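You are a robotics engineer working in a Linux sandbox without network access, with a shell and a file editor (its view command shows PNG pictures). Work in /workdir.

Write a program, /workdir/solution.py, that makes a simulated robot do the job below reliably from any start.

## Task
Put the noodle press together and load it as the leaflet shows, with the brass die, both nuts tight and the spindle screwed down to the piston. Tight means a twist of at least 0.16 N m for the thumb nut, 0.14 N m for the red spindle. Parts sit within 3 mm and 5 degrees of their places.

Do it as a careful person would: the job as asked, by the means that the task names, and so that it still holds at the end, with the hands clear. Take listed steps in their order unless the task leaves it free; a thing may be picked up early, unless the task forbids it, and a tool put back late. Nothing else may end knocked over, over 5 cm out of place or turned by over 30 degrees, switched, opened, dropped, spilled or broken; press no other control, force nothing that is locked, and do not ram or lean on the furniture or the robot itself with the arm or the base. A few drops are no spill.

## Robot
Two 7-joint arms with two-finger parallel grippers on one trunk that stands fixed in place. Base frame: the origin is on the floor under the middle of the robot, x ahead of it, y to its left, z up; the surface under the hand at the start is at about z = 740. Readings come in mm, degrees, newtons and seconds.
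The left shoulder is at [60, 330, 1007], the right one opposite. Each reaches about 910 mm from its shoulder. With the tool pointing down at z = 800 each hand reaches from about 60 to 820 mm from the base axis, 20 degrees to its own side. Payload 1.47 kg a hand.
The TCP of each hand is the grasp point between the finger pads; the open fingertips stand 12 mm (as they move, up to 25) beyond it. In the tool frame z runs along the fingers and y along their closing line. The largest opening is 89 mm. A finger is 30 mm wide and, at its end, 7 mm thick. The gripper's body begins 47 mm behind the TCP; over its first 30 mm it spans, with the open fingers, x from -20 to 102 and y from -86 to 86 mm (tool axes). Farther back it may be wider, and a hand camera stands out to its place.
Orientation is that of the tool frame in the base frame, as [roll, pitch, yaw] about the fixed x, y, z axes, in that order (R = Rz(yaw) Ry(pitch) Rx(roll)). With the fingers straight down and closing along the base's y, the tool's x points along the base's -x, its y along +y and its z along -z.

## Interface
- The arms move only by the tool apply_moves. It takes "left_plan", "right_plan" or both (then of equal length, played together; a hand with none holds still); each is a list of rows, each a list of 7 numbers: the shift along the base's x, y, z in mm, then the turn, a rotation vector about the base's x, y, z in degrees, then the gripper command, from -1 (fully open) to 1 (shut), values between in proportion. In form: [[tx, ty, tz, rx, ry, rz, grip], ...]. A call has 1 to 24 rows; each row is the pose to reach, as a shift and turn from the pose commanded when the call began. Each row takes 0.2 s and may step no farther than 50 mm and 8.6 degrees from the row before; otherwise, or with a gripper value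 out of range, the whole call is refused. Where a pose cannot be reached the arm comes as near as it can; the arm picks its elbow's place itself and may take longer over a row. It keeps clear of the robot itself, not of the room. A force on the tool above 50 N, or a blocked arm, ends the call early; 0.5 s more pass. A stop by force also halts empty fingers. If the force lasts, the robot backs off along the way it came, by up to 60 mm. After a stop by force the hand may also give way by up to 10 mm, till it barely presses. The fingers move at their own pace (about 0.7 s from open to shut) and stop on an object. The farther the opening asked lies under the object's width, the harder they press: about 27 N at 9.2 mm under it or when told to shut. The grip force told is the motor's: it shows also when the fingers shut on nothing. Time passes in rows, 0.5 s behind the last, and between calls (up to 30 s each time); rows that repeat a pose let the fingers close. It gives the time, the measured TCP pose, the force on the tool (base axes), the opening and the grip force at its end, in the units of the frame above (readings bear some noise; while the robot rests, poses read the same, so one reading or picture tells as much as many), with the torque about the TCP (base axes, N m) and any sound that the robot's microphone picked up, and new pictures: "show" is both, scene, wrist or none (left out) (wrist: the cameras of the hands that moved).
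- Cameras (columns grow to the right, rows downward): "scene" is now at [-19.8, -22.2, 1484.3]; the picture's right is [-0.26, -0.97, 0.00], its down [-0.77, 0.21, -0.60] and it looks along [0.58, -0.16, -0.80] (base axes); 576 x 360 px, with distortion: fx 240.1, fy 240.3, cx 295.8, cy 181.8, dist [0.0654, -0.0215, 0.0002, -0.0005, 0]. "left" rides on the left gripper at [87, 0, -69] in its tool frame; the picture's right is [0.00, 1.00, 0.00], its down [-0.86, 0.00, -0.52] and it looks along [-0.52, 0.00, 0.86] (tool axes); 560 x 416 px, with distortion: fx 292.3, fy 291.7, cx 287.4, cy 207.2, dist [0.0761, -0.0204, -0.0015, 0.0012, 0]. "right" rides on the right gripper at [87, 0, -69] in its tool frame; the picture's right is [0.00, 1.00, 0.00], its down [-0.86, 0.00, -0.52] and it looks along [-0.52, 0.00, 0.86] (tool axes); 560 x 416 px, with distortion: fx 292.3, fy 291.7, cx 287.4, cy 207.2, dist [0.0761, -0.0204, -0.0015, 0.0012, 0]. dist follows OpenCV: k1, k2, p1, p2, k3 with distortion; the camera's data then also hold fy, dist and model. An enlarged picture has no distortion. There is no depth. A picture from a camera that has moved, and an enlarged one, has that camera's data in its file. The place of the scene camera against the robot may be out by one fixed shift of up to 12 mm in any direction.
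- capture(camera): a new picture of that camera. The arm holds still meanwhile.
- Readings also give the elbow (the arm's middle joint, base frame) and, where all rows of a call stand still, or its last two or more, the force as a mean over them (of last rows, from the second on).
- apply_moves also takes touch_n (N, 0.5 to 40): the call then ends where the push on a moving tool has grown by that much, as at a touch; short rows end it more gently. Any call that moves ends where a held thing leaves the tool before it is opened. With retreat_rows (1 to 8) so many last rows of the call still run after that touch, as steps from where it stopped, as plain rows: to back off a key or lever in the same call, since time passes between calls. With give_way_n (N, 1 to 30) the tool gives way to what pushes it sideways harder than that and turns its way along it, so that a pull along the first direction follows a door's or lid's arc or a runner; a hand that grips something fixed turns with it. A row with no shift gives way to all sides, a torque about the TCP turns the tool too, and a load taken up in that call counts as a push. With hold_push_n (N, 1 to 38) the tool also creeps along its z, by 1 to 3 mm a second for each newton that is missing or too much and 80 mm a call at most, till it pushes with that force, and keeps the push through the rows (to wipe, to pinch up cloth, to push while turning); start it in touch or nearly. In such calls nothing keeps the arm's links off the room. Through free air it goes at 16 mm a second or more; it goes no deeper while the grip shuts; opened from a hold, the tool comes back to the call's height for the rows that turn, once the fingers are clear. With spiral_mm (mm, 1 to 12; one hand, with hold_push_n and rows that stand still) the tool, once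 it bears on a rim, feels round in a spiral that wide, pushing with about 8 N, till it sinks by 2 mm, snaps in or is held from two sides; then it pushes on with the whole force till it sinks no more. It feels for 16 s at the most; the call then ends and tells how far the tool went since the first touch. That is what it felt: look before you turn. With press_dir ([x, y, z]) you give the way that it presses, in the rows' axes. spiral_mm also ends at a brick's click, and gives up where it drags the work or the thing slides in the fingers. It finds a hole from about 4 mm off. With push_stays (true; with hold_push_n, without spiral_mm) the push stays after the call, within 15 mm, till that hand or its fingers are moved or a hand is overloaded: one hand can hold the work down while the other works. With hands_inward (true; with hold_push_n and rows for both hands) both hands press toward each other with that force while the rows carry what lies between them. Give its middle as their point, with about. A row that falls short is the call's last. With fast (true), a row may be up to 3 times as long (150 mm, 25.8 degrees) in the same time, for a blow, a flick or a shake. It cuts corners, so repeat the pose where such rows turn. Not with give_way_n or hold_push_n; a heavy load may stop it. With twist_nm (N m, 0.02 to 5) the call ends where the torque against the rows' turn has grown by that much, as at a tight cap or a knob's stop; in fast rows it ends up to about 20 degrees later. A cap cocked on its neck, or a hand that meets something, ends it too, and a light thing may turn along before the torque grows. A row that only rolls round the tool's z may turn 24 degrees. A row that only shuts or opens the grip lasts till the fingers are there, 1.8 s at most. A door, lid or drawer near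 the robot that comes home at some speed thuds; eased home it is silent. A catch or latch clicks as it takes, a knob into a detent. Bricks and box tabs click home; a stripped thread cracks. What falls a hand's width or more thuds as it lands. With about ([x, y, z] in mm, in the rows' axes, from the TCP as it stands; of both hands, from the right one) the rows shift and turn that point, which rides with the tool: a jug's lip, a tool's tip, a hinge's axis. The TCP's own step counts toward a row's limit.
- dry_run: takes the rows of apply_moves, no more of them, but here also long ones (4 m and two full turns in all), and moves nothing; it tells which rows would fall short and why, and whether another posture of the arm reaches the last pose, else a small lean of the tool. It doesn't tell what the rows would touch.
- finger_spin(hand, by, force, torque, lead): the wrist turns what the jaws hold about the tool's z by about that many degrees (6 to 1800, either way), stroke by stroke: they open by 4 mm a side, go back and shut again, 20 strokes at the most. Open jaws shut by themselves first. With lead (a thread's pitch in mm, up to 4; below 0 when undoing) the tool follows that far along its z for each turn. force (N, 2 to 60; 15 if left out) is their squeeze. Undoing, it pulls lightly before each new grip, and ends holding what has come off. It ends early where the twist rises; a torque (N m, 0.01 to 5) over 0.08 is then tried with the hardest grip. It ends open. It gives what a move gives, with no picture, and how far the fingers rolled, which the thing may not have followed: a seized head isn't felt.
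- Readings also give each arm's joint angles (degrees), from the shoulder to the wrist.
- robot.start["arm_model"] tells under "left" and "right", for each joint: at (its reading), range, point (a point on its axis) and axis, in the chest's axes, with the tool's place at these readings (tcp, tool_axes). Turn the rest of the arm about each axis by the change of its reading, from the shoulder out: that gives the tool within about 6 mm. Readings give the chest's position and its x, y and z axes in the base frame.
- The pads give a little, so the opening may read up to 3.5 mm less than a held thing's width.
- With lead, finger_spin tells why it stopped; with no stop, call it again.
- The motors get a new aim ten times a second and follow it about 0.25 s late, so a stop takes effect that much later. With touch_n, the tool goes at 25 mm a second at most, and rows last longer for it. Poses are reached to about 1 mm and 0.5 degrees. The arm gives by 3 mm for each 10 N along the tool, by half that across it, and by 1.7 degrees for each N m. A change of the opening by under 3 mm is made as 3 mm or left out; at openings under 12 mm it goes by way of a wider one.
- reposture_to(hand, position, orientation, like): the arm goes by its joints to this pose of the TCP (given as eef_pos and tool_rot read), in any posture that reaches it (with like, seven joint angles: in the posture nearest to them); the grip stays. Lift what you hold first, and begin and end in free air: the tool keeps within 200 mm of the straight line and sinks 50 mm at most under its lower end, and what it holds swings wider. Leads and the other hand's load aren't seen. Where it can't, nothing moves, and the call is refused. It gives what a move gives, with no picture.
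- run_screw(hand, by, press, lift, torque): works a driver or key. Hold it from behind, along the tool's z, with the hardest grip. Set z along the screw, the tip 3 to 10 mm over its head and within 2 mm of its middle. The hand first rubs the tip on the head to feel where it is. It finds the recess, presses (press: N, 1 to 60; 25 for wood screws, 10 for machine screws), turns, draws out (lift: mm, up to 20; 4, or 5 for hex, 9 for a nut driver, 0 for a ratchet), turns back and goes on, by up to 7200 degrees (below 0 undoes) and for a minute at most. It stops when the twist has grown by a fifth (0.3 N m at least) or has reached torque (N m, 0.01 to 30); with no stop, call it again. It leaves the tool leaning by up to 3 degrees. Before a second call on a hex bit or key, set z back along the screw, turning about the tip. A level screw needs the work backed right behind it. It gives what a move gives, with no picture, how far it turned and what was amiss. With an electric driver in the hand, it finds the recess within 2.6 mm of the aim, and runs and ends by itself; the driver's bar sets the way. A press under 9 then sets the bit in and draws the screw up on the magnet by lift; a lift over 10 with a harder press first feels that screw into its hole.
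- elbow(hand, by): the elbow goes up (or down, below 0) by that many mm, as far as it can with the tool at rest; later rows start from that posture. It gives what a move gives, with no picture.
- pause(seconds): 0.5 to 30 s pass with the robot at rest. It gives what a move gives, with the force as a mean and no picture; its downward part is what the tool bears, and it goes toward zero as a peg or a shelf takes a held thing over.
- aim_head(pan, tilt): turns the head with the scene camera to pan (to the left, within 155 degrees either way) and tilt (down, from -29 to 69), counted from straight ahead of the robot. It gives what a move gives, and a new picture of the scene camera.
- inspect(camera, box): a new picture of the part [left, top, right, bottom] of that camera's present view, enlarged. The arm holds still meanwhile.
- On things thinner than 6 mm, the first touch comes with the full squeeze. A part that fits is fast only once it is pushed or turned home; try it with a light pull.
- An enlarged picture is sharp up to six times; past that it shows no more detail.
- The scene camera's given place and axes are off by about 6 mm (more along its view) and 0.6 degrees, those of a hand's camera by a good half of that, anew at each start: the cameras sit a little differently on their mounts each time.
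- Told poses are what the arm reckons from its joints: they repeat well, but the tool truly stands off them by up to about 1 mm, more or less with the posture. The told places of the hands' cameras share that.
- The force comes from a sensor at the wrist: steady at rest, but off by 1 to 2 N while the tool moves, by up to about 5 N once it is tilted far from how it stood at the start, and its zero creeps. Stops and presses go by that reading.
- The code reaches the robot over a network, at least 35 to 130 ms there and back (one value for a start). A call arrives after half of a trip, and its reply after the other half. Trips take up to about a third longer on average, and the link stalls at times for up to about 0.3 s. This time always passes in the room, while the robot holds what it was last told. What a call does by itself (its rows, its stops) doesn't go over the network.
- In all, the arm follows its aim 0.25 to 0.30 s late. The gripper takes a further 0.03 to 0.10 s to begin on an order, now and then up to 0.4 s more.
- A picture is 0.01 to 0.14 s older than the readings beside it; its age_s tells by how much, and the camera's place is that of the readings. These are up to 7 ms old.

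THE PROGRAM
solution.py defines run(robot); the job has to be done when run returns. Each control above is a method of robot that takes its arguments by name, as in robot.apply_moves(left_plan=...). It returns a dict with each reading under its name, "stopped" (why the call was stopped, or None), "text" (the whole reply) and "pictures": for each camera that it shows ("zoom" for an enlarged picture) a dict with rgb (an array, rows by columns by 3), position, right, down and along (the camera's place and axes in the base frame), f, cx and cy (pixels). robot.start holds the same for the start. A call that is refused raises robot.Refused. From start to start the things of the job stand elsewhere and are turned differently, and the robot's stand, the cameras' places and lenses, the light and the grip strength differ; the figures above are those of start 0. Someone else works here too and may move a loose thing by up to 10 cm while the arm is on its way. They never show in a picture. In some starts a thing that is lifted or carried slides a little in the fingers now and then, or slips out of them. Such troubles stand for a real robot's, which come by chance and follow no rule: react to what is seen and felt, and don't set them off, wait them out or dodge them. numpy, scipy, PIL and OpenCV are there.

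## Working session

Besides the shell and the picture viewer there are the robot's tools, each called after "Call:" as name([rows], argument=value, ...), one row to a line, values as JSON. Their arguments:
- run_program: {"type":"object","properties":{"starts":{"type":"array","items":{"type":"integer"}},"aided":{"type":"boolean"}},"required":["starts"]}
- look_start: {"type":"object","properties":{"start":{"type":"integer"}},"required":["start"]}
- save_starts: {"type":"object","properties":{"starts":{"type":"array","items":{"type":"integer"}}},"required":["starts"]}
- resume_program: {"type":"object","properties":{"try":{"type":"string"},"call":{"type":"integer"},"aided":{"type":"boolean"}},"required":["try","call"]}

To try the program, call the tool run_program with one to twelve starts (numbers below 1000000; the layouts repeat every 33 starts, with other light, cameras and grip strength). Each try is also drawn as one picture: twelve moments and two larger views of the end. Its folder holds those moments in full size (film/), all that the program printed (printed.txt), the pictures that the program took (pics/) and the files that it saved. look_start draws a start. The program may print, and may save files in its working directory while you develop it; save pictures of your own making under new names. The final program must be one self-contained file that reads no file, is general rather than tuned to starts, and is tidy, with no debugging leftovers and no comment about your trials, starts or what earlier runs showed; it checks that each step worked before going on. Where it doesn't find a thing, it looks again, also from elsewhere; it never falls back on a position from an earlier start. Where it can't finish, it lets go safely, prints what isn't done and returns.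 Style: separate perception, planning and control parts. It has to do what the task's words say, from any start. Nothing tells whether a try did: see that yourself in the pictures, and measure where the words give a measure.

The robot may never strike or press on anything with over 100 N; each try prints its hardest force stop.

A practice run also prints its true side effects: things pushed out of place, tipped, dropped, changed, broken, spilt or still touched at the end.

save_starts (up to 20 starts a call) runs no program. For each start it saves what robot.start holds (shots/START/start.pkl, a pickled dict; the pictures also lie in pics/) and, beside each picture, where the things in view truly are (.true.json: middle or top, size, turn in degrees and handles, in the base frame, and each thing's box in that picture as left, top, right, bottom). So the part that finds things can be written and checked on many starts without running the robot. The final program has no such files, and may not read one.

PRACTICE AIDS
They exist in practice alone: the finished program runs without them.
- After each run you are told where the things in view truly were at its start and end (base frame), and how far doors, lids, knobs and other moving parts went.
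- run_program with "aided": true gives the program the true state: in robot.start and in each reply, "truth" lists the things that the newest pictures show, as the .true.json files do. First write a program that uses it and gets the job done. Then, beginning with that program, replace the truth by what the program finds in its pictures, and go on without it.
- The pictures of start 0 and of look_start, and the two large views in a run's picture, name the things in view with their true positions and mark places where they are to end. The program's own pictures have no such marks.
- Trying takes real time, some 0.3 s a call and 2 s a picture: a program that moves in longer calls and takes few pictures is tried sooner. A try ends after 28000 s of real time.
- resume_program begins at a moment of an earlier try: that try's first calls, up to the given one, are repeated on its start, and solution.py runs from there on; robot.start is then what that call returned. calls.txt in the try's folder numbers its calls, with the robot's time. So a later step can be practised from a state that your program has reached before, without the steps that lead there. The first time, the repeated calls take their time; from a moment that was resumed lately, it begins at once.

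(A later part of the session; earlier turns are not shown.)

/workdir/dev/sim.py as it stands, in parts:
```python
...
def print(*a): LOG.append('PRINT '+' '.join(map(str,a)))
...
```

View /tmp/a.png

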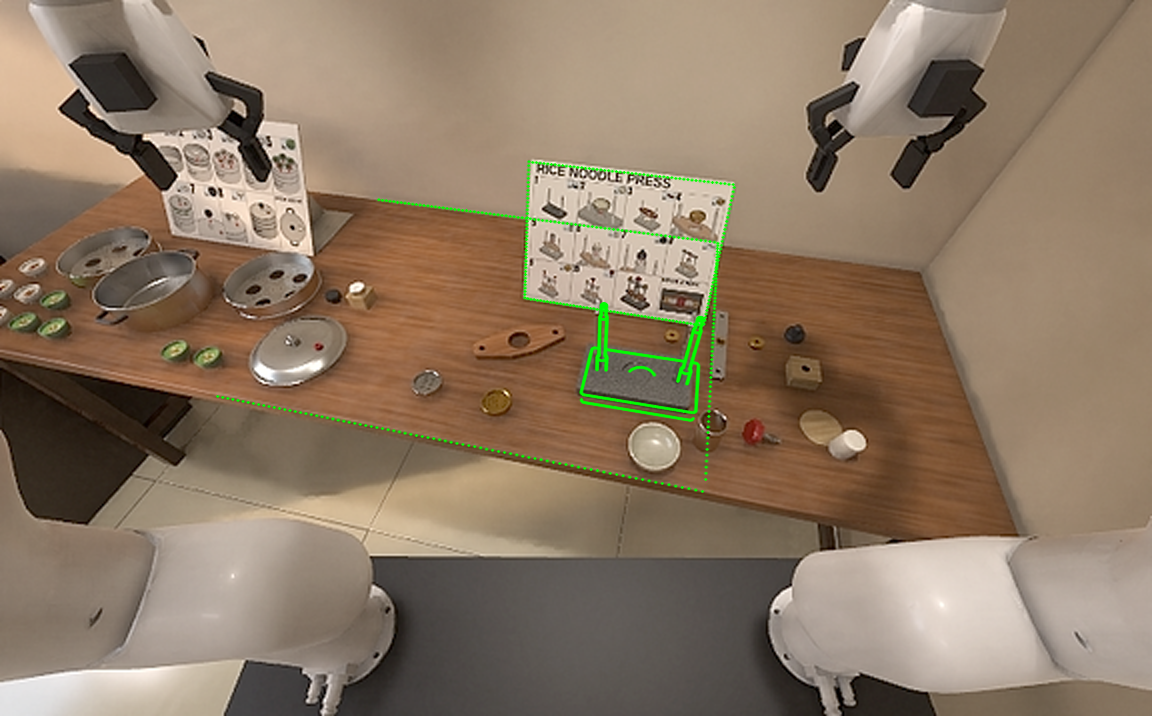

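```bash
cd /workdir && python3 - <<'E'
import glob,re,numpy as np
for f in sorted(glob.glob('runs/03[47]_start*/log.txt')+glob.glob('runs/027_start*/log.txt')):
    out=[]; prev=-9
    for l in open(f):
        if ' J ' in l:
            a=[np.array(x.split(),float) for x in re.findall(r'\[([-0-9. ]+)\]',l)]
            c=int(l[1:].split()[0])
            if c>8 and np.linalg.norm(a[3]-a[4])>25:
                if c>prev+3: out.append('c%d d%d j4=%d j5=%d j7=%d'%(c,np.linalg.norm(a[3]-a[4]),a[2][3],a[2][4],a[2][6]))
                prev=c
    if out: print(f.split('/')[1],'; '.join(out))
E
grep -h "STOP" runs/0[23]*/log.txt | grep -v "left the tool" | grep -v "sank and" | cut -c1-150; grep -v " err " runs/037_start13/log.txt | awk -F'[][ ]' '$2>=45 && $2<=150' | grep -v " J " | cut -c1-150 | head -70
```

```text
027_start0 c229 d31 j4=84 j5=0 j7=0; c290 d47 j4=119 j5=0 j7=-2; c303 d34 j4=85 j5=0 j7=0; c309 d46 j4=119 j5=0 j7=-2; c631 d48 j4=72 j5=-10 j7=-43
027_start11 c182 d28 j4=84 j5=0 j7=0; c615 d46 j4=86 j5=13 j7=-58; c623 d47 j4=86 j5=13 j7=-58; c631 d47 j4=87 j5=13 j7=-58; c639 d47 j4=86 j5=13 j7=-58; c647 d48 j4=87 j5=14 j7=-59; c655 d47 j4=87 j5=13 j7=-58; c663 d47 j4=87 j5=13 j7=-58; c671 d47 j4=88 j5=14 j7=-59; c679 d44 j4=87 j5=14 j7=-58; c693 d49 j4=87 j5=13 j7=-58; c701 d44 j4=88 j5=13 j7=-58
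027_start14 c13 d50 j4=87 j5=-1 j7=-78; c576 d45 j4=65 j5=-6 j7=-50
027_start17 c382 d44 j4=86 j5=0 j7=0; c393 d59 j4=76 j5=0 j7=-95; c401 d56 j4=76 j5=0 j7=-94; c409 d59 j4=77 j5=0 j7=-94; c417 d56 j4=76 j5=0 j7=-94; c425 d58 j4=77 j5=0 j7=-94; c433 d57 j4=77 j5=0 j7=-94; c441 d58 j4=77 j5=-1 j7=-94; c449 d57 j4=77 j5=0 j7=-95; c457 d60 j4=77 j5=-1 j7=-94; c465 d57 j4=77 j5=0 j7=-95; c473 d55 j4=77 j5=0 j7=-94; c481 d46 j4=77 j5=0 j7=-53; c501 d56 j4=78 j5=-1 j7=-83; c564 d39 j4=55 j5=-33 j7=82; c571 d70 j4=86 j5=0 j7=0
027_start19 c405 d50 j4=91 j5=0 j7=-84; c413 d48 j4=91 j5=0 j7=-85; c421 d47 j4=91 j5=0 j7=-85; c429 d48 j4=91 j5=0 j7=-85; c437 d47 j4=92 j5=0 j7=-85; c445 d50 j4=92 j5=0 j7=-85; c453 d48 j4=92 j5=0 j7=-85; c461 d47 j4=92 j5=0 j7=-85; c469 d47 j4=92 j5=0 j7=-85; c477 d47 j4=91 j5=0 j7=-84; c485 d47 j4=92 j5=0 j7=-85; c553 d39 j4=86 j5=0 j7=0
027_start2 c18 d35 j4=86 j5=0 j7=0; c671 d42 j4=86 j5=0 j7=0
027_start34 c238 d53 j4=72 j5=0 j7=-95; c246 d56 j4=72 j5=0 j7=-94; c254 d55 j4=72 j5=0 j7=-95; c262 d57 j4=73 j5=0 j7=-95; c270 d55 j4=73 j5=0 j7=-95; c278 d53 j4=73 j5=0 j7=-95; c286 d56 j4=72 j5=0 j7=-95; c294 d54 j4=73 j5=0 j7=-95; c302 d53 j4=73 j5=0 j7=-95; c310 d56 j4=73 j5=0 j7=-95; c318 d54 j4=73 j5=0 j7=-95; c326 d55 j4=73 j5=0 j7=-92; c489 d28 j4=171 j5=35 j7=79; c510 d36 j4=148 j5=-66 j7=-120
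027_start36 c10 d59 j4=81 j5=32 j7=-17; c104 d29 j4=84 j5=0 j7=0; c396 d52 j4=73 j5=-22 j7=72; c404 d48 j4=74 j5=-22 j7=72; c412 d51 j4=74 j5=-22 j7=72; c420 d48 j4=74 j5=-22 j7=72; c435 d47 j4=68 j5=-22 j7=82
027_start39 c162 d29 j4=85 j5=0 j7=0; c605 d33 j4=44 j5=24 j7=-92
027_start4 c148 d33 j4=94 j5=-2 j7=-6
027_start40 c13 d59 j4=82 j5=-28 j7=77; c534 d117 j4=140 j5=28 j7=-46
027_start41 c19 d27 j4=84 j5=0 j7=0
034_start14 c13 d49 j4=88 j5=0 j7=-78; c29 d28 j4=105 j5=21 j7=85
034_start34 c252 d50 j4=72 j5=0 j7=-84; c260 d53 j4=72 j5=0 j7=-84; c268 d50 j4=72 j5=0 j7=-84; c276 d52 j4=72 j5=0 j7=-84; c284 d51 j4=72 j5=0 j7=-84; c292 d53 j4=73 j5=0 j7=-84; c300 d51 j4=72 j5=0 j7=-84; c308 d54 j4=73 j5=-1 j7=-84; c316 d53 j4=73 j5=0 j7=-84; c324 d51 j4=73 j5=0 j7=-84; c332 d53 j4=73 j5=0 j7=-84; c340 d47 j4=73 j5=0 j7=-67; c535 d54 j4=99 j5=-40 j7=76; c554 d52 j4=60 j5=-15 j7=89; c562 d50 j4=60 j5=-15 j7=89; c570 d50 j4=61 j5=-15 j7=89; c578 d50 j4=61 j5=-15 j7=90; c586 d50 j4=62 j5=-15 j7=90; c594 d53 j4=62 j5=-15 j7=89; c602 d53 j4=62 j5=-15 j7=90; c610 d52 j4=62 j5=-15 j7=90; c618 d51 j4=62 j5=-15 j7=90; c626 d51 j4=62 j5=-15 j7=90; c648 d52 j4=86 j5=0 j7=0
034_start38 c13 d70 j4=88 j5=-22 j7=64; c21 d46 j4=78 j5=15 j7=1; c330 d31 j4=98 j5=0 j7=-92; c601 d50 j4=86 j5=0 j7=0
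034_start43 c340 d42 j4=86 j5=0 j7=0; c351 d61 j4=69 j5=0 j7=-95; c359 d60 j4=69 j5=0 j7=-95; c367 d60 j4=70 j5=0 j7=-95; c375 d60 j4=70 j5=0 j7=-96; c383 d63 j4=70 j5=0 j7=-95; c391 d62 j4=70 j5=0 j7=-95; c399 d62 j4=70 j5=0 j7=-94; c407 d61 j4=71 j5=0 j7=-95; c415 d61 j4=70 j5=0 j7=-95; c423 d61 j4=70 j5=0 j7=-95; c431 d60 j4=71 j5=0 j7=-95; c439 d61 j4=71 j5=0 j7=-95; c722 d50 j4=57 j5=-29 j7=72; c744 d65 j4=85 j5=29 j7=-65; c752 d68 j4=86 j5=29 j7=-65; c760 d63 j4=86 j5=29 j7=-65; c768 d65 j4=86 j5=29 j7=-65; c776 d63 j4=86 j5=29 j7=-65; c784 d61 j4=86 j5=30 j7=-66; c792 d62 j4=86 j5=30 j7=-66; c800 d59 j4=87 j5=30 j7=-66; c808 d62 j4=86 j5=29 j7=-66; c816 d60 j4=87 j5=30 j7=-66; c824 d58 j4=87 j5=30 j7=-66
034_start45 c15 d47 j4=76 j5=-3 j7=92; c21 d54 j4=72 j5=11 j7=-11; c243 d66 j4=76 j5=0 j7=-95; c251 d67 j4=77 j5=0 j7=-96; c259 d66 j4=77 j5=0 j7=-95; c267 d66 j4=77 j5=0 j7=-95; c275 d65 j4=78 j5=0 j7=-96; c283 d66 j4=77 j5=0 j7=-96; c291 d68 j4=78 j5=0 j7=-96; c299 d68 j4=78 j5=0 j7=-95; c307 d65 j4=78 j5=0 j7=-96; c315 d64 j4=78 j5=0 j7=-95; c323 d65 j4=78 j5=0 j7=-95; c331 d46 j4=78 j5=0 j7=-33; c386 d72 j4=64 j5=35 j7=-65; c394 d70 j4=65 j5=35 j7=-65; c402 d68 j4=65 j5=35 j7=-65; c410 d70 j4=65 j5=35 j7=-66; c418 d68 j4=65 j5=35 j7=-65; c426 d67 j4=65 j5=35 j7=-66; c434 d66 j4=66 j5=35 j7=-66; c442 d65 j4=65 j5=35 j7=-65; c450 d66 j4=64 j5=35 j7=-66; c458 d65 j4=65 j5=35 j7=-65; c466 d65 j4=66 j5=35 j7=-66; c474 d63 j4=65 j5=35 j7=-66; c482 d62 j4=65 j5=35 j7=-65; c490 d61 j4=65 j5=35 j7=-66; c498 d62 j4=66 j5=35 j7=-66; c506 d61 j4=66 j5=35 j7=-66; c514 d60 j4=65 j5=35 j7=-66; c522 d60 j4=65 j5=35 j7=-66; c530 d60 j4=66 j5=35 j7=-66; c538 d60 j4=66 j5=35 j7=-66; c546 d60 j4=66 j5=35 j7=-66; c554 d58 j4=65 j5=35 j7=-66; c562 d60 j4=66 j5=36 j7=-67; c570 d60 j4=66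 j5=35 j7=-66; c586 d59 j4=65 j5=36 j7=-66; c594 d59 j4=66 j5=35 j7=-65; c602 d59 j4=66 j5=35 j7=-65; c620 d59 j4=65 j5=35 j7=-65; c643 d58 j4=65 j5=35 j7=-65; c662 d57 j4=65 j5=35 j7=-65; c670 d58 j4=66 j5=35 j7=-66; c689 d89 j4=64 j5=35 j7=-65; c702 d90 j4=65 j5=35 j7=-65
034_start46 c60 d46 j4=142 j5=1 j7=80; c64 d45 j4=84 j5=0 j7=0
034_start48 c25 d264 j4=135 j5=18 j7=41
034_start5 c13 d59 j4=87 j5=-22 j7=64; c22 d50 j4=78 j5=15 j7=1; c552 d53 j4=64 j5=64 j7=-93; c655 d36 j4=73 j5=4 j7=110
034_start51 c12 d59 j4=72 j5=17 j7=-32; c232 d36 j4=86 j5=0 j7=0; c243 d54 j4=75 j5=0 j7=-96; c251 d55 j4=76 j5=0 j7=-96; c259 d54 j4=75 j5=0 j7=-96; c267 d54 j4=75 j5=0 j7=-96; c275 d56 j4=76 j5=1 j7=-96; c283 d55 j4=75 j5=0 j7=-96; c291 d55 j4=77 j5=0 j7=-96; c299 d55 j4=76 j5=0 j7=-96; c307 d55 j4=77 j5=0 j7=-95; c315 d54 j4=76 j5=0 j7=-96; c323 d55 j4=76 j5=0 j7=-96; c595 d36 j4=85 j5=0 j7=0
034_start52 c449 d30 j4=86 j5=0 j7=0; c460 d54 j4=91 j5=0 j7=-95; c468 d51 j4=91 j5=0 j7=-95; c476 d50 j4=91 j5=0 j7=-95; c484 d49 j4=91 j5=0 j7=-94; c492 d52 j4=91 j5=0 j7=-95; c500 d50 j4=91 j5=0 j7=-95; c508 d51 j4=91 j5=0 j7=-95; c516 d50 j4=92 j5=0 j7=-95; c524 d50 j4=92 j5=0 j7=-94; c532 d50 j4=92 j5=0 j7=-95; c540 d50 j4=92 j5=0 j7=-95; c611 d44 j4=53 j5=-30 j7=79
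034_start9 c503 d29 j4=85 j5=0 j7=0
037_start13 c29 d30 j4=85 j5=0 j7=0; c62 d34 j4=143 j5=1 j7=79; c66 d44 j4=84 j5=0 j7=0; c116 d29 j4=85 j5=0 j7=0; c244 d29 j4=85 j5=0 j7=0; c607 d58 j4=133 j5=0 j7=52; c625 d74 j4=134 j5=0 j7=96; c633 d75 j4=134 j5=0 j7=97; c641 d74 j4=134 j5=0 j7=96; c649 d73 j4=134 j5=0 j7=97; c657 d72 j4=135 j5=0 j7=97; c665 d72 j4=135 j5=0 j7=97; c673 d72 j4=135 j5=0 j7=97; c681 d72 j4=135 j5=0 j7=97; c689 d71 j4=135 j5=0 j7=96; c697 d70 j4=135 j5=0 j7=97; c705 d69 j4=135 j5=0 j7=97
037_start16 c17 d32 j4=85 j5=0 j7=0
037_start18 c27 d34 j4=86 j5=0 j7=0; c261 d65 j4=76 j5=0 j7=-91; c269 d65 j4=75 j5=0 j7=-91; c277 d62 j4=75 j5=0 j7=-91; c285 d62 j4=75 j5=0 j7=-91; c293 d63 j4=75 j5=0 j7=-91; c301 d62 j4=75 j5=0 j7=-91; c309 d64 j4=76 j5=0 j7=-91; c317 d65 j4=76 j5=0 j7=-91; c325 d65 j4=76 j5=0 j7=-91; c333 d65 j4=76 j5=0 j7=-91; c341 d63 j4=76 j5=0 j7=-91; c537 d41 j4=62 j5=-6 j7=-43; c614 d30 j4=86 j5=0 j7=0
037_start33 c206 d33 j4=84 j5=0 j7=0; c238 d45 j4=120 j5=0 j7=-2; c573 d64 j4=76 j5=-10 j7=-39
037_start35 c18 d35 j4=86 j5=0 j7=0; c522 d47 j4=64 j5=44 j7=-110
037_start44 c191 d28 j4=85 j5=0 j7=0; c409 d36 j4=48 j5=14 j7=-76; c424 d48 j4=66 j5=21 j7=-69; c432 d48 j4=66 j5=21 j7=-68; c464 d48 j4=66 j5=21 j7=-68; c520 d48 j4=67 j5=22 j7=-69; c638 d51 j4=73 j5=55 j7=-114
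037_start45 c21 d53 j4=72 j5=11 j7=-12; c256 d66 j4=77 j5=0 j7=-91; c264 d65 j4=77 j5=0 j7=-91; c272 d65 j4=77 j5=0 j7=-91; c280 d66 j4=77 j5=0 j7=-90; c288 d65 j4=76 j5=0 j7=-91; c296 d66 j4=78 j5=0 j7=-91; c304 d66 j4=77 j5=0 j7=-91; c312 d66 j4=77 j5=0 j7=-90; c320 d65 j4=78 j5=0 j7=-91; c328 d65 j4=77 j5=0 j7=-91; c336 d66 j4=78 j5=0 j7=-90; c344 d50 j4=78 j5=0 j7=-36; c364 d51 j4=71 j5=-9 j7=15; c397 d72 j4=66 j5=35 j7=-63; c405 d68 j4=65 j5=34 j7=-63; c413 d71 j4=66 j5=35 j7=-63; c421 d68 j4=65 j5=34 j7=-63; c429 d67 j4=66 j5=35 j7=-63; c437 d65 j4=66 j5=34 j7=-63; c445 d68 j4=66 j5=34 j7=-63; c453 d66 j4=66 j5=34 j7=-63; c461 d66 j4=66 j5=35 j7=-64; c469 d65 j4=66 j5=35 j7=-63; c477 d64 j4=66 j5=34 j7=-63; c485 d63 j4=66 j5=34 j7=-63; c493 d62 j4=66 j5=35 j7=-63; c501 d60 j4=65 j5=34 j7=-64; c509 d61 j4=67 j5=35 j7=-64; c517 d60 j4=66 j5=35 j7=-64; c525 d60 j4=66 j5=35 j7=-64; c533 d59 j4=66 j5=34 j7=-64; c541 d60 j4=66 j5=35 j7=-64; c549 d60 j4=66 j5=35 j7=-64; c557 d59 j4=66 j5=35 j7=-64; c565 d59 j4=67 j5=35 j7=-64; c573 d59 j4=67 j5=35 j7=-64; c581 d58 j4=66 j5=35 j7=-63; c594 d58 j4=66 j5=35 j7=-64; c637 d46 j4=85 j5=0 j7=0; c693 d66 j4=74 j5=30 j7=-74; c701 d68 j4=75 j5=31 j7=-75; c709 d65 j4=75 j5=30 j7=-75; c717 d66 j4=74 j5=30 j7=-75; c725 d64 j4=75 j5=31 j7=-75; c733 d65 j4=75 j5=30 j7=-75; c741 d64 j4=76 j5=31 j7=-75; c749 d61 j4=75 j5=31 j7=-75; c757 d63 j4=76 j5=31 j7=-75; c765 d61 j4=75 j5=31 j7=-75; c773 d59 j4=76 j5=31 j7=-76; c799 d28 j4=85 j5=0 j7=0
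037_start46 c29 d31 j4=86 j5=0 j7=0; c62 d44 j4=142 j5=1 j7=80; c66 d47 j4=85 j5=0 j7=0; c588 d34 j4=70 j5=5 j7=76
037_start48 c125 d27 j4=85 j5=0 j7=0; c549 d108 j4=139 j5=-21 j7=48
037_start7 c14 d66 j4=86 j5=-29 j7=78; c516 d46 j4=104 j5=47 j7=-50; c534 d32 j4=86 j5=0 j7=0
037_start9 c89 d54 j4=71 j5=-4 j7=-62; c122 d49 j4=85 j5=0 j7=0; c368 d55 j4=60 j5=3 j7=-131; c703 d58 j4=86 j5=0 j7=0
[515 948s] STOP apply_moves stopped in row 5 (right hand): the arm was blocked (forearm on something outside); the commanded pose is now the measured 
[518 952s] STOP apply_moves stopped in row 3 (right hand): the arm was blocked (forearm on something outside); the commanded pose is now the measured 
[521 956s] STOP apply_moves stopped in row 3 (right hand): the arm was blocked; the commanded pose is now the measured one
[524 960s] STOP apply_moves stopped in row 2 (right hand): the arm was blocked (forearm on something outside); the commanded pose is now the measured 
[527 964s] STOP apply_moves stopped in row 2 (right hand): the arm was blocked; the commanded pose is now the measured one
[530 968s] STOP apply_moves stopped in row 2 (right hand): the arm was blocked; the commanded pose is now the measured one
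[533 972s] STOP apply_moves stopped in row 2 (right hand): the arm was blocked (forearm on something outside); the commanded pose is now the measured 
[536 978s] STOP apply_moves stopped in row 3 (right hand): the arm was blocked (forearm on something outside); the commanded pose is now the measured 
[539 981s] STOP apply_moves stopped in row 3 (right hand): the arm was blocked; the commanded pose is now the measured one
[540 982s] STOP apply_moves stopped in row 2 (right hand): the arm was blocked; the commanded pose is now the measured one
[542 984s] STOP reposture_to stopped (right hand): the arm was blocked; the commanded pose is now the measured one
[368 714s] STOP apply_moves stopped in row 2 (left hand): the force on the tool passed its limit at 91 N (the readings are from after the stop); the c
[45 81s]    suspect [564.92  89.58 748.52] 0.23 1.11 None
[46 81s]    suspect [429.65 -39.35 783.04] 0.29 0.99 (90, 0.3, 1.17, 0.01)
[49 121s]    suspect [ 473.44 -108.05  783.09] 0.32 1.30 (90, 0.47, 1.65, 0.08)
[50 121s]    suspect [539.52  97.61 748.59] 0.25 1.10 None
[51 121s]    suspect [563.13 177.65 763.24] 0.31 0.85 (90, 0.31, 1.02, 0.14)
[54 131s] look up there thumb nut [ 2.31 -0.77 -2.35] 0.13
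[54 131s] look thumb nut (([16.09, 14.07, -0.  ]), 0.41, 1.19, 0.0, 90.0)
[56 131s]    suspect [518.96 -86.11 782.88] 0.58 1.29 None
[59 134s]    suspect [295.9   -0.6  754.95] 0.44 1.57 (90, 0.49, 1.84, 0.05)
[60 134s]    suspect [344.97 -76.19 782.97] 0.40 1.41 None
[64 145s] look thumb nut None
[70 154s]    suspect [488.91 -83.42 782.93] 0.50 1.42 (90, 0.45, 1.63, 0.03)
[74 164s] look up there thumb nut [ 0.17  1.34 -0.67] 0.15
[74 164s] look thumb nut None
[79 172s]    suspect [339.98 -74.51 782.99] 0.35 1.18 (90, 0.47, 1.49, 0.0)
[80 172s]    suspect [538.34 218.84 769.29] 0.35 1.13 (90, 0.33, 1.08, 0.11)
[83 181s] look up there thumb nut [-2.77  2.06  0.19] 0.20
[83 181s] look thumb nut None
[89 191s]    suspect [467.79 -39.8  783.05] 0.37 1.46 None
[92 194s]    suspect [ 689.57 -311.22  748.3 ] 0.67 1.97 (0, 0.78, 2.33, 0.77)
[92 194s] == step 0
[92 194s] == step 0
[92 194s] plans dish [('Carry', (2.3), 'left', (0, 5, 0))]
[95 205s] look dish (([-1.41, -1.93,  0.02]), 0.85, 2.28, 0.61, 0.0)
[100 212s] closed dish 7.10 27.9 push [ 0.1  0.3 -0. ]
[102 214s] load [-2.42 -0.13  2.15] [-0.94 -1.12  0.05] 0.61 depth 12.00
[105 221s] load [-1.35  0.92  0.83] [ 0.17 -0.3  -0.01] 0.63 depth 12.00
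[106 221s] press [-1.3  -1.86  0.46] 0.60 0.46
[110 227s] lower left 0.17
[111 227s] load [-0.32  0.19  0.71] [-0.05 -0.22  0.01] 0.66 depth 11.00
[111 227s] inserted -0.52
[114 231s] press [ 0.05  0.14 -0.4 ] 0.10 0.45
[115 231s] placed dish [2.64 2.47 1.5 ] 4.65 0.82
[119 240s] press [1.6  1.19 0.48] -0.53 0.44
[120 240s] placed dish [2.56 1.95 1.65] 5.03 0.90
[124 249s] press [-0.31  0.84 -0.32] -0.48 0.39
[125 249s] placed dish [2.5  2.69 1.45] 5.25 0.81
[125 249s] PRINT setback: the dish doesn't sit in its place
[125 249s] == step 0
[125 249s] plans dish [('Carry', (2.3), 'right', (0, 0, 0))]
[127 255s] look up there dish [-0.6  -0.58  0.02] 0.84
[132 262s] closed dish 7.10 28.0 push [ 0.  -1.3  0.1]
[134 264s] load [-0.94 -0.21  0.4 ] [-1.01  0.12  0.  ] 0.76 depth 14.00
[136 267s] load [ 0.4   0.57 -0.45] [0.08 0.06 0.01] 0.78 depth 14.00
[137 267s] press [-0.74 -0.94  0.14] 0.19 0.44
[141 273s] lower left -0.62
[142 273s] load [-0.27 -0.39  0.13] [0.21 0.01 0.  ] 0.82 depth 14.00
[142 273s] inserted -0.72
[145 277s] press [ 0.31  1.53 -1.03] 0.90 0.53
[146 277s] placed dish [0.31 0.09 0.39] 0.30 0.85
[146 277s] == step 1
[146 277s] plans cradle [('Carry', (5.0), 'left', (0, -5, 180))]
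[150 288s] look cradle (([-3.56, -0.92,  1.21]), 0.64, 1.69, 0.34, 0.0)
```

```bash
cd /workdir; ls; ls src dev; wc -l src/*; cat src/0_head.py src/1_geometry.py
```

```text
dev
mont.py
pics
runs
shots
solution.py
src
start0
tab.py
dev:
at.py
c1.py
c2.py
c3.py
dims.py
e1.py
ed.py
endstate.py
g1.py
g10.py
g11.py
g12.py
g2.py
g3.py
g4.py
g5.py
g6.py
g7.py
g8.py
g9.py
hooks.py
kin.py
layouts.pkl
layouts.py
load.py
loads.py
mk.py
mk.sh
moved.py
p1.py
rect.py
sheet.py
sim.py
sol_026.py
sol_027.py
sol_034.py
sol_037.py
src_034
t1.py
t2.py
t3.py
t4.py
t5.py
t6.py
t7.py
x1.py
x2.py
x3.py
x4.py
x5.py
x6.py
x7.py
x8.py
xlib.py

src:
0_head.py
1_geometry.py
2_perception.py
3_planning.py
4_control.py
5_job.py
    31 src/0_head.py
   461 src/1_geometry.py
   527 src/2_perception.py
   648 src/3_planning.py
   388 src/4_control.py
   643 src/5_job.py
  2698 total
"""Puts the rice noodle press together and loads it, in the order of its leaflet.

The file has five parts:
  geometry    frames, and models of the parts, the gripper and the room
  perception  finds the parts in pictures by laying their models over the edges seen
  planning    postures, clearances, grasps and routes
  control     arm motions, guarded descents, gripping and screwing
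  the job     the leaflet's steps, each with its check and its remedies

Lengths are in mm, angles in degrees, poses are 4 x 4 matrices in the base frame.
"""
import collections
import contextlib
import functools
import itertools
import math

import cv2
import numpy as np
from numpy.lib.stride_tricks import sliding_window_view
from scipy.spatial.distance import cdist
from scipy.spatial.transform import Rotation


class Trouble(Exception):
    """A step didn't work; the text says what was seen or felt. If it is final, another try won't help."""

    def __init__(self, text, final=False):
        super().__init__(text)
        self.final = final


# ======================================================================================
# Geometry
# ======================================================================================

TABLE_Z = 740.0
X, Y, Z = np.eye(3)


def unit(v):
    v = np.asarray(v, float)
    return v / np.maximum(np.linalg.norm(v, axis=-1, keepdims=True), 1e-12)


def length(v):
    return float(np.linalg.norm(v))


def dot(a, b):
    return (a * b).sum(-1)


def wrap(degrees):
    return (degrees + 180.0) % 360.0 - 180.0


def bearing(v):
    return math.degrees(math.atan2(v[1], v[0]))


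def angle_between(a, b):
    return math.degrees(math.acos(np.clip(unit(a) @ unit(b), -1.0, 1.0)))


def rotation(vector):
    """The matrix of a rotation vector given in degrees."""
    return cv2.Rodrigues(np.radians(np.asarray(vector, float)))[0]


def rotation_vector(matrix):
    return Rotation.from_matrix(matrix).as_rotvec(degrees=True)


def pose(place=(0, 0, 0), axes=None):
    frame = np.eye(4)
    frame[:3, 3] = place
    if axes is not None:
        frame[:3, :3] = axes
    return frame


def turn(vector):
    return pose(axes=rotation(vector))


def inverse(frame):
    return pose(-frame[:3, :3].T @ frame[:3, 3], frame[:3, :3].T)


def carry(frame, points):
    """Points given in a frame, or in each of an array of frames, in the parent's axes."""
    turned = np.asarray(points, float) @ np.swapaxes(frame[..., :3, :3], -1, -2)
    return turned + (frame[:3, 3] if frame.ndim == 2 else frame[..., None, :3, 3])


def shifted(frame, shift):
    return pose(shift) @ frame


def backed(tool, way):
    """A tool's pose after it has drawn back along its own axis."""
    return tool @ pose(Z * -way)


def turned_about(frame, point, vector):
    """The frame after a turn about a point, both given in the parent's axes."""
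    return pose(point) @ turn(vector) @ pose(-np.asarray(point, float)) @ frame


def stepped(start, end, step, turn_step):
    """Frames on the straight way between two frames, without the first."""
    shift, vector = end[:3, 3] - start[:3, 3], rotation_vector(end[:3, :3] @ start[:3, :3].T)
    count = max(1, math.ceil(length(shift) / step), math.ceil(length(vector) / turn_step))
    return [pose(start[:3, 3] + shift * share, rotation(vector * share) @ start[:3, :3])
            for share in np.arange(1, count + 1) / count]


def swing(start, end):
    """The shortest rotation vector that takes one direction to another."""
    return unit(np.cross(start, end)) * angle_between(start, end)


def lean(frame):
    return angle_between(frame[:3, 2], Z)


def circle(radius, centre=(0.0, 0.0), count=72):
    angles = np.linspace(0, 2 * np.pi, count, endpoint=False)
    return np.stack([np.cos(angles), np.sin(angles)], 1) * np.reshape(radius, (-1, 1)) + centre


def rounded_box(half_x, half_y, radius):
    corners = []
    for quarter, signs in enumerate([(1, 1), (-1, 1), (-1, -1), (1, -1)]):
        angles = np.radians(90 * quarter + np.linspace(0, 90, 6))
        centre = np.multiply(signs, (half_x - radius, half_y - radius))
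        corners.append(centre + radius * np.stack([np.cos(angles), np.sin(angles)], 1))
    return np.vstack(corners)


class Section:
    """Tabulated signed distance to a flat figure."""

    def __init__(self, outline, holes=(), step=0.25):
        outline = np.asarray(outline, float)
        self.step = step
        self.low, self.high = outline.min(0) - 25.0, outline.max(0) + 25.0
        size = np.ceil((self.high - self.low) / step).astype(int) + 1
        mask = np.zeros(size[::-1], np.uint8)
        for figure, value in [(outline, 1)] + [(hole, 0) for hole in holes]:
            cv2.fillPoly(mask, [np.round((figure - self.low) / step * 16).astype(np.int32)], value, shift=4)
        outside, inside = (cv2.distanceTransform(m, cv2.DIST_L2, 5) for m in (1 - mask, mask))
        self.table = (outside - inside) * step

    def distance(self, u, v):
        near_u, near_v = np.clip(u, self.low[0], self.high[0]), np.clip(v, self.low[1], self.high[1])
        inner = self.table[((near_v - self.low[1]) / self.step + 0.5).astype(int),
                           ((near_u - self.low[0]) / self.step + 0.5).astype(int)]
        return inner + 0.8 * np.hypot(u - near_u, v - near_v)


def lathed(profile, x=0.0):
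    """Distance function of a solid of revolution; its (radius, height) profile starts and ends on the axis."""
    profile = np.asarray(profile, float)
    section = Section(np.vstack([profile, profile[::-1] * (-1, 1)]))
    return lambda p: section.distance(np.hypot(p[..., 0] - x, p[..., 1]), p[..., 2])


def tube(inner, outer, low, high):
    section = Section([(inner, low), (outer, low), (outer, high), (inner, high)])
    return lambda p: section.distance(np.hypot(p[..., 0], p[..., 1]), p[..., 2])


def slab(outline, low, high, holes=(), step=0.25):
    section = Section(outline, holes, step)

    def distance(p):
        side = section.distance(p[..., 0], p[..., 1])
        face = np.maximum(low - p[..., 2], p[..., 2] - high)
        return np.hypot(np.maximum(side, 0), np.maximum(face, 0)) + np.minimum(np.maximum(side, face), 0)
    return distance


def block(low, high):
    middle, half = np.add(low, high) / 2, np.abs(np.subtract(high, low)) / 2

    def distance(p):
        beyond = np.abs(p - middle) - half
        return np.linalg.norm(np.maximum(beyond, 0), axis=-1) + np.minimum(beyond.max(-1), 0)
    return distance


def loop(outline, height, weight=1.0, spacing=2.5):
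    """A closed level edge, as rows of point, tangent and the weight it has in a fit."""
    closed = np.vstack([outline, outline[:1]])
    run = np.concatenate([[0], np.cumsum(np.linalg.norm(np.diff(closed, axis=0), axis=1))])
    at = np.linspace(0, run[-1], max(20, int(run[-1] / spacing)), endpoint=False)

    def point(s):
        return np.stack([np.interp(s % run[-1], run, closed[:, 0]), np.interp(s % run[-1], run, closed[:, 1]),
                         np.full(len(s), float(height))], 1)
    return np.hstack([point(at), unit(point(at + 0.4) - point(at - 0.4)), np.full((len(at), 1), weight)])


def ring(radius, height, weight=1.0, x=0.0):
    return loop(circle(radius, (x, 0.0), 180), height, weight)


def patch(outline, height):
    return np.hstack([outline, np.full((len(outline), 1), float(height))])


class Shape:
    """A rigid thing in its own frame: z is up and its foot is at z = 0 when it stands as in the press.

    edges: its sharp edges; shafts: (x, radius, low, high, weight) of upright cylinders, which show an outline;
    spots: points on its faces that show its colour; period: the turn about z after which it looks the same;
    tilts: the turns about its x axis with which it may rest on the table, the usual one first;
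    squash: the factor by which its shafts are narrowed along y.
    """

    def __init__(self, name, solids, edges, shafts=(), spots=(), colour=None, period=0, tilts=(0,), squash=1.0):
        self.name, self.solids, self.shafts, self.colour = name, solids, shafts, colour
        self.period, self.tilts, self.squash = period, tilts, squash
        self.edges = np.vstack(edges)
        self.spots = np.vstack(spots)
        hoops = [patch(circle(radius, (x, 0), 12), z) for x, radius, low, high, _ in shafts
                 for z in np.linspace(low, high, 2 + int((high - low) / 12))]
        self.skin = np.vstack([self.edges[::2, :3]] + hoops)
        self.height = self.skin[:, 2].max()
        self.middle = np.array([0.0, 0.0, self.height / 2])
        self.radius = np.linalg.norm(self.skin - self.middle, axis=1).max()
        self._contours = {}

    def resting(self, tilt, yaw=0.0, place=(0.0, 0.0), roll=0.0, floor=TABLE_Z):
        """Its frame when it rests on a level floor with its middle over a place."""
        frame = pose(axes=rotation(Z * yaw) @ rotation(X * tilt) @ rotation(Z * roll))
        height = floor - (carry(frame, self.skin)[:, 2].min() if tilt else 0.0)
        return shifted(frame, np.append(np.subtract(place, carry(frame, self.middle)[:2]), height))

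    def yaws(self, tilt, step):
        """The turns about the vertical in which it looks different."""
        span = 360 if tilt % 180 else self.period
        return np.linspace(0, span, max(1, round(span / step)), endpoint=False)

    def distance(self, points):
        return np.min([solid(points) for solid in self.solids], axis=0)

    def contour(self, eye):
        """All edges and outlines for an eye at this place, hidden ones included."""
        rows = [self.edges]
        for x, radius, low, high, weight in self.shafts:
            heights = np.arange(low + 1.0, high - 0.5, 2.5)
            towards = (eye[0] - x, eye[1] / self.squash)
            spread = math.acos(min(1.0, radius / max(length(towards), 1e-6)))
            for side in (-spread, spread):
                angle = math.atan2(towards[1], towards[0]) + side
                rows.append([(x + radius * math.cos(angle), self.squash * radius * math.sin(angle), z, 0, 0, 1, weight)
                             for z in heights])
        return np.vstack(rows)

    def seen_from(self, direction):
        """The visible contour and colour spots for a far eye, kept per direction."""
        key = tuple(np.round(unit(direction) * 5))
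        if key not in self._contours:
            eye = self.middle + 8 * max(self.radius, 100) * unit(key)
            contour = self.contour(eye)
            self._contours[key] = (contour[in_sight(contour[:, :3], eye, self.distance)],
                                   self.spots[in_sight(self.spots, eye, self.distance)])
        return self._contours[key]


def in_sight(points, eye, distance):
    """Which points an eye sees past the solids of a distance function."""
    rays = unit(eye - points)
    far = np.minimum(np.linalg.norm(eye - points, axis=1) - 20.0, 320.0)
    run, free = np.full(len(points), 0.8), np.ones(len(points), bool)
    live = np.arange(len(points))
    for count in range(60):
        gap = distance(points[live] + rays[live] * run[live, None])
        free[live[gap < -0.45]] = False
        run[live] += np.maximum(gap, 0.7 + 0.04 * count)
        live = live[free[live] & (run[live] < far[live])]
        if not len(live):
            break
    return free


class Thing:
    """A shape at a pose."""

    def __init__(self, shape, frame, score=0.0):
        self.shape, self.frame, self.score = shape, frame, score

    @property
    def centre(self):
        return carry(self.frame, self.shape.middle)

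    @property
    def skin(self):
        return carry(self.frame, self.shape.skin)

    @property
    def lies_on_table(self):
        return self.skin[:, 2].min() < TABLE_Z + 8.0

    def distance(self, points):
        return self.shape.distance((points - self.frame[:3, 3]) @ self.frame[:3, :3])


def move_together(things, frame):
    """Moves the first of some things to a frame, and the others with it."""
    motion = frame @ np.linalg.inv(things[0].frame)
    motion = pose(motion[:3, 3], rotation(rotation_vector(motion[:3, :3])))
    for thing in things:
        thing.frame = motion @ thing.frame


POST_X, POST_TOP, RECESS = 80.0, 215.0, 24.0


def model_stand():
    base = rounded_box(110, 60, 6)
    post = [(0, 20), (9, 20), (9, 76), (6, 76), (6, 186), (5, 188), (4, 188), (4, 213.7), (3, POST_TOP), (0, POST_TOP)]
    edges = [loop(base, 27.5, 0.6), loop(base, 0.3, 0.15), ring(28.7, 26.4, 0.4)]
    solids, shafts = [slab(base, 0, RECESS), slab(base, RECESS, 28, [circle(28)])], []
    for x in (-POST_X, POST_X):
        solids.append(lathed(post, x))
        edges += [ring(9, 76, 0.5, x), ring(6, 186.6, 1.5, x), ring(4, 213.9, 1.0, x), ring(3, POST_TOP, 1.0, x)]
        shafts += [(x, 9, 34, 76, 0.5), (x, 6, 78, 186, 0.7), (x, 4, 190, 213, 2.0)]
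    spots = patch(np.array(list(itertools.product((-100, -55, 55, 100), (-45, -22, 22, 45)))), 28)
    return Shape("stand", solids, edges, shafts, [spots], "grey", 180)


def model_dish():
    profile = [(0, 0), (27, 0), (27, 6), (38, 15), (43.6, 26), (45, 37), (44, 37.4), (41.7, 37.1), (40.5, 27), (35, 17), (24, 9), (0, 8)]
    edges = [ring(44.9, 37.3), ring(41.7, 37.3), ring(43.9, 26, 0.1), ring(38, 15, 0.05), ring(27, 0, 0.1)]
    return Shape("dish", [lathed(profile)], edges, (), [patch(circle(r, count=8), z) for r, z in ((12, 9), (24, 10), (35, 18))],
                 "cream", tilts=(0, 180))


def model_cradle():
    half = np.array([(97.7, -12), (97.7, 12), (96.4, 16), (92.8, 18.4), (25, 37.6), (-25, 37.6), (-92.8, 18.4), (-96.4, 16)])
    outline = np.vstack([half, -half])
    holes = [circle(23.5)] + [circle(6.6, (x, 0)) for x in (-POST_X, POST_X)]
    edges = [loop(outline, 16, 0.6), loop(outline, 0, 0.3), ring(23.8, 15.2), ring(23.7, 0.3, 0.4)]
    edges += [ring(6.5, 15.5, 1.5, x) for x in (-POST_X, POST_X)]
    spots = patch(np.array(list(itertools.product((-60, -40, 40, 60), (-15, 0, 15)))), 16)
    return Shape("cradle", [slab(outline, 0, 16, holes)], edges, (), [spots], "wood", 180)


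def model_die(name, colour):
    profile = [(0, 0), (22.9, 0), (22.9, 8), (28.5, 8), (28.5, 19.1), (27.6, 20), (26.2, 20), (24.6, 18), (24.6, 12), (0, 12)]
    edges = [ring(28.35, 19.1), ring(25.85, 19.8, 0.6), ring(24.5, 18, 0.6), ring(24.55, 12.3, 0.4), ring(28.35, 8, 0.4), ring(22.9, 0, 0.2)]
    spots = [patch(circle(r, count=8), z) for r, z in ((9, 12), (20, 12), (27.5, 20), (14, 0))]
    return Shape(name, [lathed(profile)], edges, [(0, 28.5, 8, 20, 0.4)], spots, colour, tilts=(0, 180))


def model_barrel():
    edges = [ring(24, 69.5, 0.5), ring(21.9, 69.4), ring(24, 0.3, 0.4), ring(21.7, 0.3, 0.3)]
    spots = [patch(circle(22.8, count=12), z) for z in (0, 70)]
    return Shape("barrel", [tube(21.6, 24, 0, 70)], edges, [(0, 24, 0, 70, 0.4)], spots, "steel", tilts=(0, 90))


def model_dough(squash=1.0):
    """The dough; a grip narrows it along y."""
    profile = [(0, 0), (17.5, 0), (19.4, 2.5), (19.4, 50.5), (17.5, 53), (0, 53)]
    solid = lathed(profile)
    edges = [loop(circle(radius) * (1, squash), z, weight) for radius, z, weight in ((19.3, 2.0, 1.5), (18.8, 51.8, 1.0))]
    spots = [patch(circle(10, count=6), z) for z in (0, 53)] + [patch(circle(19.5, count=8), z) for z in (18, 38)]
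    return Shape("dough", [lambda p: solid(p / (1, squash, 1))], edges, [(0, 19.7, 3, 50, 1.0)], spots, "cream",
                 tilts=(0, 90), squash=squash)


def model_piston():
    profile = [(0, 0), (19.5, 0), (20.8, 1.5), (20.8, 15.3), (19.5, 17), (9, 17), (9, 34), (0, 34)]
    edges = [ring(20.05, 16.2), ring(20.5, 1.2, 0.7), ring(8.8, 33.2)]
    spots = [patch(circle(15, count=8), z) for z in (0, 17)] + [patch(circle(4, count=3), 34)]
    return Shape("piston", [lathed(profile)], edges, [(0, 20.8, 1, 16, 1.0), (0, 9, 17, 33, 0.4)], spots, "black", tilts=(0, 90, 180))


def model_bar():
    outline = rounded_box(96, 14, 4)
    holes = [circle(7.3)] + [circle(4.8, (x, 0)) for x in (-POST_X, POST_X)]
    edges = [loop(outline, 13.7, 0.7), loop(outline, 0, 0.2), ring(11.9, 16.3), ring(8.1, 17, 0.6), ring(7.2, 16.2, 0.4)]
    edges += [ring(radius, z, 1.5, x) for radius, z in ((4.5, 13.2), (5.3, 14)) for x in (-POST_X, POST_X)]
    edges += [ring(radius, 0, 0.5, x) for radius, x in ((4.8, -POST_X), (7.3, 0), (4.8, POST_X))]
    spots = [np.array([(x, y, z) for x in (-62, -45, -28, 28, 45, 62)])
             for y, z in ((-7, 14), (7, 14), (0, 0), (-14, 7), (14, 7))]
    return Shape("cross bar", [slab(outline, 0, 14, holes), tube(7.3, 12, 10, 16.6)], edges, (), spots, "steel", 180,
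                 (0, 90, 180))


def model_nut():
    section = Section([(4.1, 0), (9, 0), (9, 7), (15, 7), (15, 16), (14, 17), (4.1, 17)])
    edges = [ring(14.05, 16.9), ring(14.9, 16, 0.3), ring(4.85, 16.9, 1.5), ring(15, 7.2, 0.4), ring(9, 0, 0.5), ring(4.8, 0, 1.0)]
    spots = [patch(circle(9.5, count=8), 17), patch(circle(12, count=8), 7), patch(circle(15, count=8), 12)]
    return Shape("thumb nut", [lambda p: section.distance(np.hypot(p[..., 0], p[..., 1]), p[..., 2])], edges,
                 [(0, 15, 7, 16, 0.5)], spots, "brass", tilts=(0, 180, 90))


SHAFT, KNOB_TOP = 48.0, 65.0


def model_spindle():
    lobes = 1 + 0.065 * np.cos(6 * np.linspace(0, 2 * np.pi, 144, endpoint=False))
    knob, top = circle(22.1 * lobes, count=144), circle(19.7 * lobes, count=144)
    edges = [loop(knob, KNOB_TOP - 3, 0.5), loop(knob, SHAFT + 0.5), loop(top, KNOB_TOP, 0.8), ring(4.5, 0.3, 3.0)]
    solids = [slab(knob, SHAFT, KNOB_TOP - 3), slab(top, SHAFT, KNOB_TOP), lathed([(0, 0), (4.5, 0), (6.9, 3), (6.9, 50), (0, 50)])]
    spots = [patch(circle(14, count=6), z) for z in (SHAFT, KNOB_TOP)] + [patch(knob[::12], 55)]
    return Shape("spindle", solids, edges, [(0, 6.9, 3, SHAFT, 1.0)], spots, "red", 60, (71, 180))


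def model_rest():
    outline = rounded_box(28, 28, 3)
    return Shape("spindle rest", [slab(outline, 0, 30)], [loop(outline, 30), loop(outline, 0, 0.5), ring(8, 30)], (),
                 [patch(circle(18, count=8), 30)], "pine", 90)


def model_board():
    return Shape("dough board", [lathed([(0, 0), (38, 0), (38, 5), (0, 5)])], [ring(38, 5)], (),
                 [patch(circle(r, count=8), 5) for r in (14, 29)], "pine")


def model_leaflet():
    """The leaflet on its easel; it faces -x and its lower edge runs along y."""
    face = pose((0, 0, 1), rotation(Y * -64))
    edges = loop(rounded_box(148.5, 210, 0.5) + (148.5, 0), 0, spacing=8)
    edges = np.hstack([carry(face, edges[:, :3]), edges[:, 3:6] @ face[:3, :3].T, edges[:, 6:]])
    spots = [carry(face, [(u, v, 0) for u in (4, 293) for v in np.linspace(-200, 200, 9)]),
             carry(face, [(u, v, 0) for u in np.linspace(20, 280, 6) for v in (-206, 206)])]
    easel = Section([(0, 0), (180, 0), (180, 266), (135, 266)], step=1.0)
    return Shape("leaflet", [lambda p: np.maximum(easel.distance(p[..., 0], p[..., 2]), np.abs(p[..., 1]) - 210)],
                 [edges], (), spots, "paper", 360)


TABLE_DEPTH = 700.0


def model_table():
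    """The right end of the table top; x runs to the back and y to the left.

    Its solids are the walls behind and beside it and the things of the next work place.
    """
    front, right = -TABLE_DEPTH / 2, -500.0
    edges = loop(np.array([(front, right), (-front, right), (-front, 500), (front, 500)]), 0, spacing=12)
    edges = edges[edges[:, 1] < 499]
    edges[edges[:, 0] < front + 1, 2] = -25
    spots = [(x, y, 0) for x in (front + 20, -front - 25) for y in np.linspace(right + 25, 450, 10)]
    spots += [(x, right + 25, 0) for x in np.linspace(-270, 270, 7)]
    solids = [lambda p: np.minimum(-front - p[..., 0], p[..., 1] - right) + 5, block((front, 740, -50), (-front, 1500, 110))]
    return Shape("table", solids, [edges], (), [np.array(spots)], "teak", 360)


LEAFLET, TABLE = model_leaflet(), model_table()
STAND, DISH, CRADLE, BARREL, DOUGH = model_stand(), model_dish(), model_cradle(), model_barrel(), model_dough()
DIE, STEEL_DIE = model_die("brass die", "brass"), model_die("steel die", "steel")
PISTON, BAR, NUT, SPINDLE, REST, BOARD = model_piston(), model_bar(), model_nut(), model_spindle(), model_rest(), model_board()

# The gripper, in the tool frame.
FULL_OPENING = 89.0
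CAMERA_AT = pose((87, 0, -69), np.array([[0, 1, 0], [-0.8555, 0, -0.5179], [-0.5179, 0, 0.8555]]).T)


def fingertip(opening):
    """How far the fingertips stand beyond the TCP; the linkage swings them forward as they close."""
    return math.sqrt(55.0 ** 2 - (opening / 2 - 9.0) ** 2) - 30.0


def finger_blocks(opening):
    half, tip = opening / 2, fingertip(opening)
    blocks = []
    for side in (-1, 1):
        blocks += [((-15.5, side * half, tip - 38), (15.5, side * (half + 6), tip)),
                   ((-10, side * (half + 6), tip - 50), (10, side * (half + 12.5), tip - 7.5)),
                   ((-15, side * half, tip - 70), (15, side * (half + 20), tip - 38))]
    return blocks


def grip_depth(load, opening):
    """How far in from the pads' borders a thing in the tool frame still bears on them."""
    across, back = (grid.ravel() for grid in np.mgrid[-15:15.1:1.5, 0:30:1.0])
    gaps = [load.distance(np.stack([across, np.full(len(back), side * (opening / 2 - 1)), fingertip(opening) - back], 1)) for side in (-1, 1)]
    return max(np.minimum(15 - np.abs(across), back)[gap < max(gap.min(), 0) + 1.0].max() for gap in gaps)


def fingers_at(tool, opening):
    """Distance function of the two fingers."""
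    solids, back = [block(low, high) for low, high in finger_blocks(opening)], inverse(tool)
    return lambda points: np.min([solid(carry(back, points)) for solid in solids], axis=0)
```

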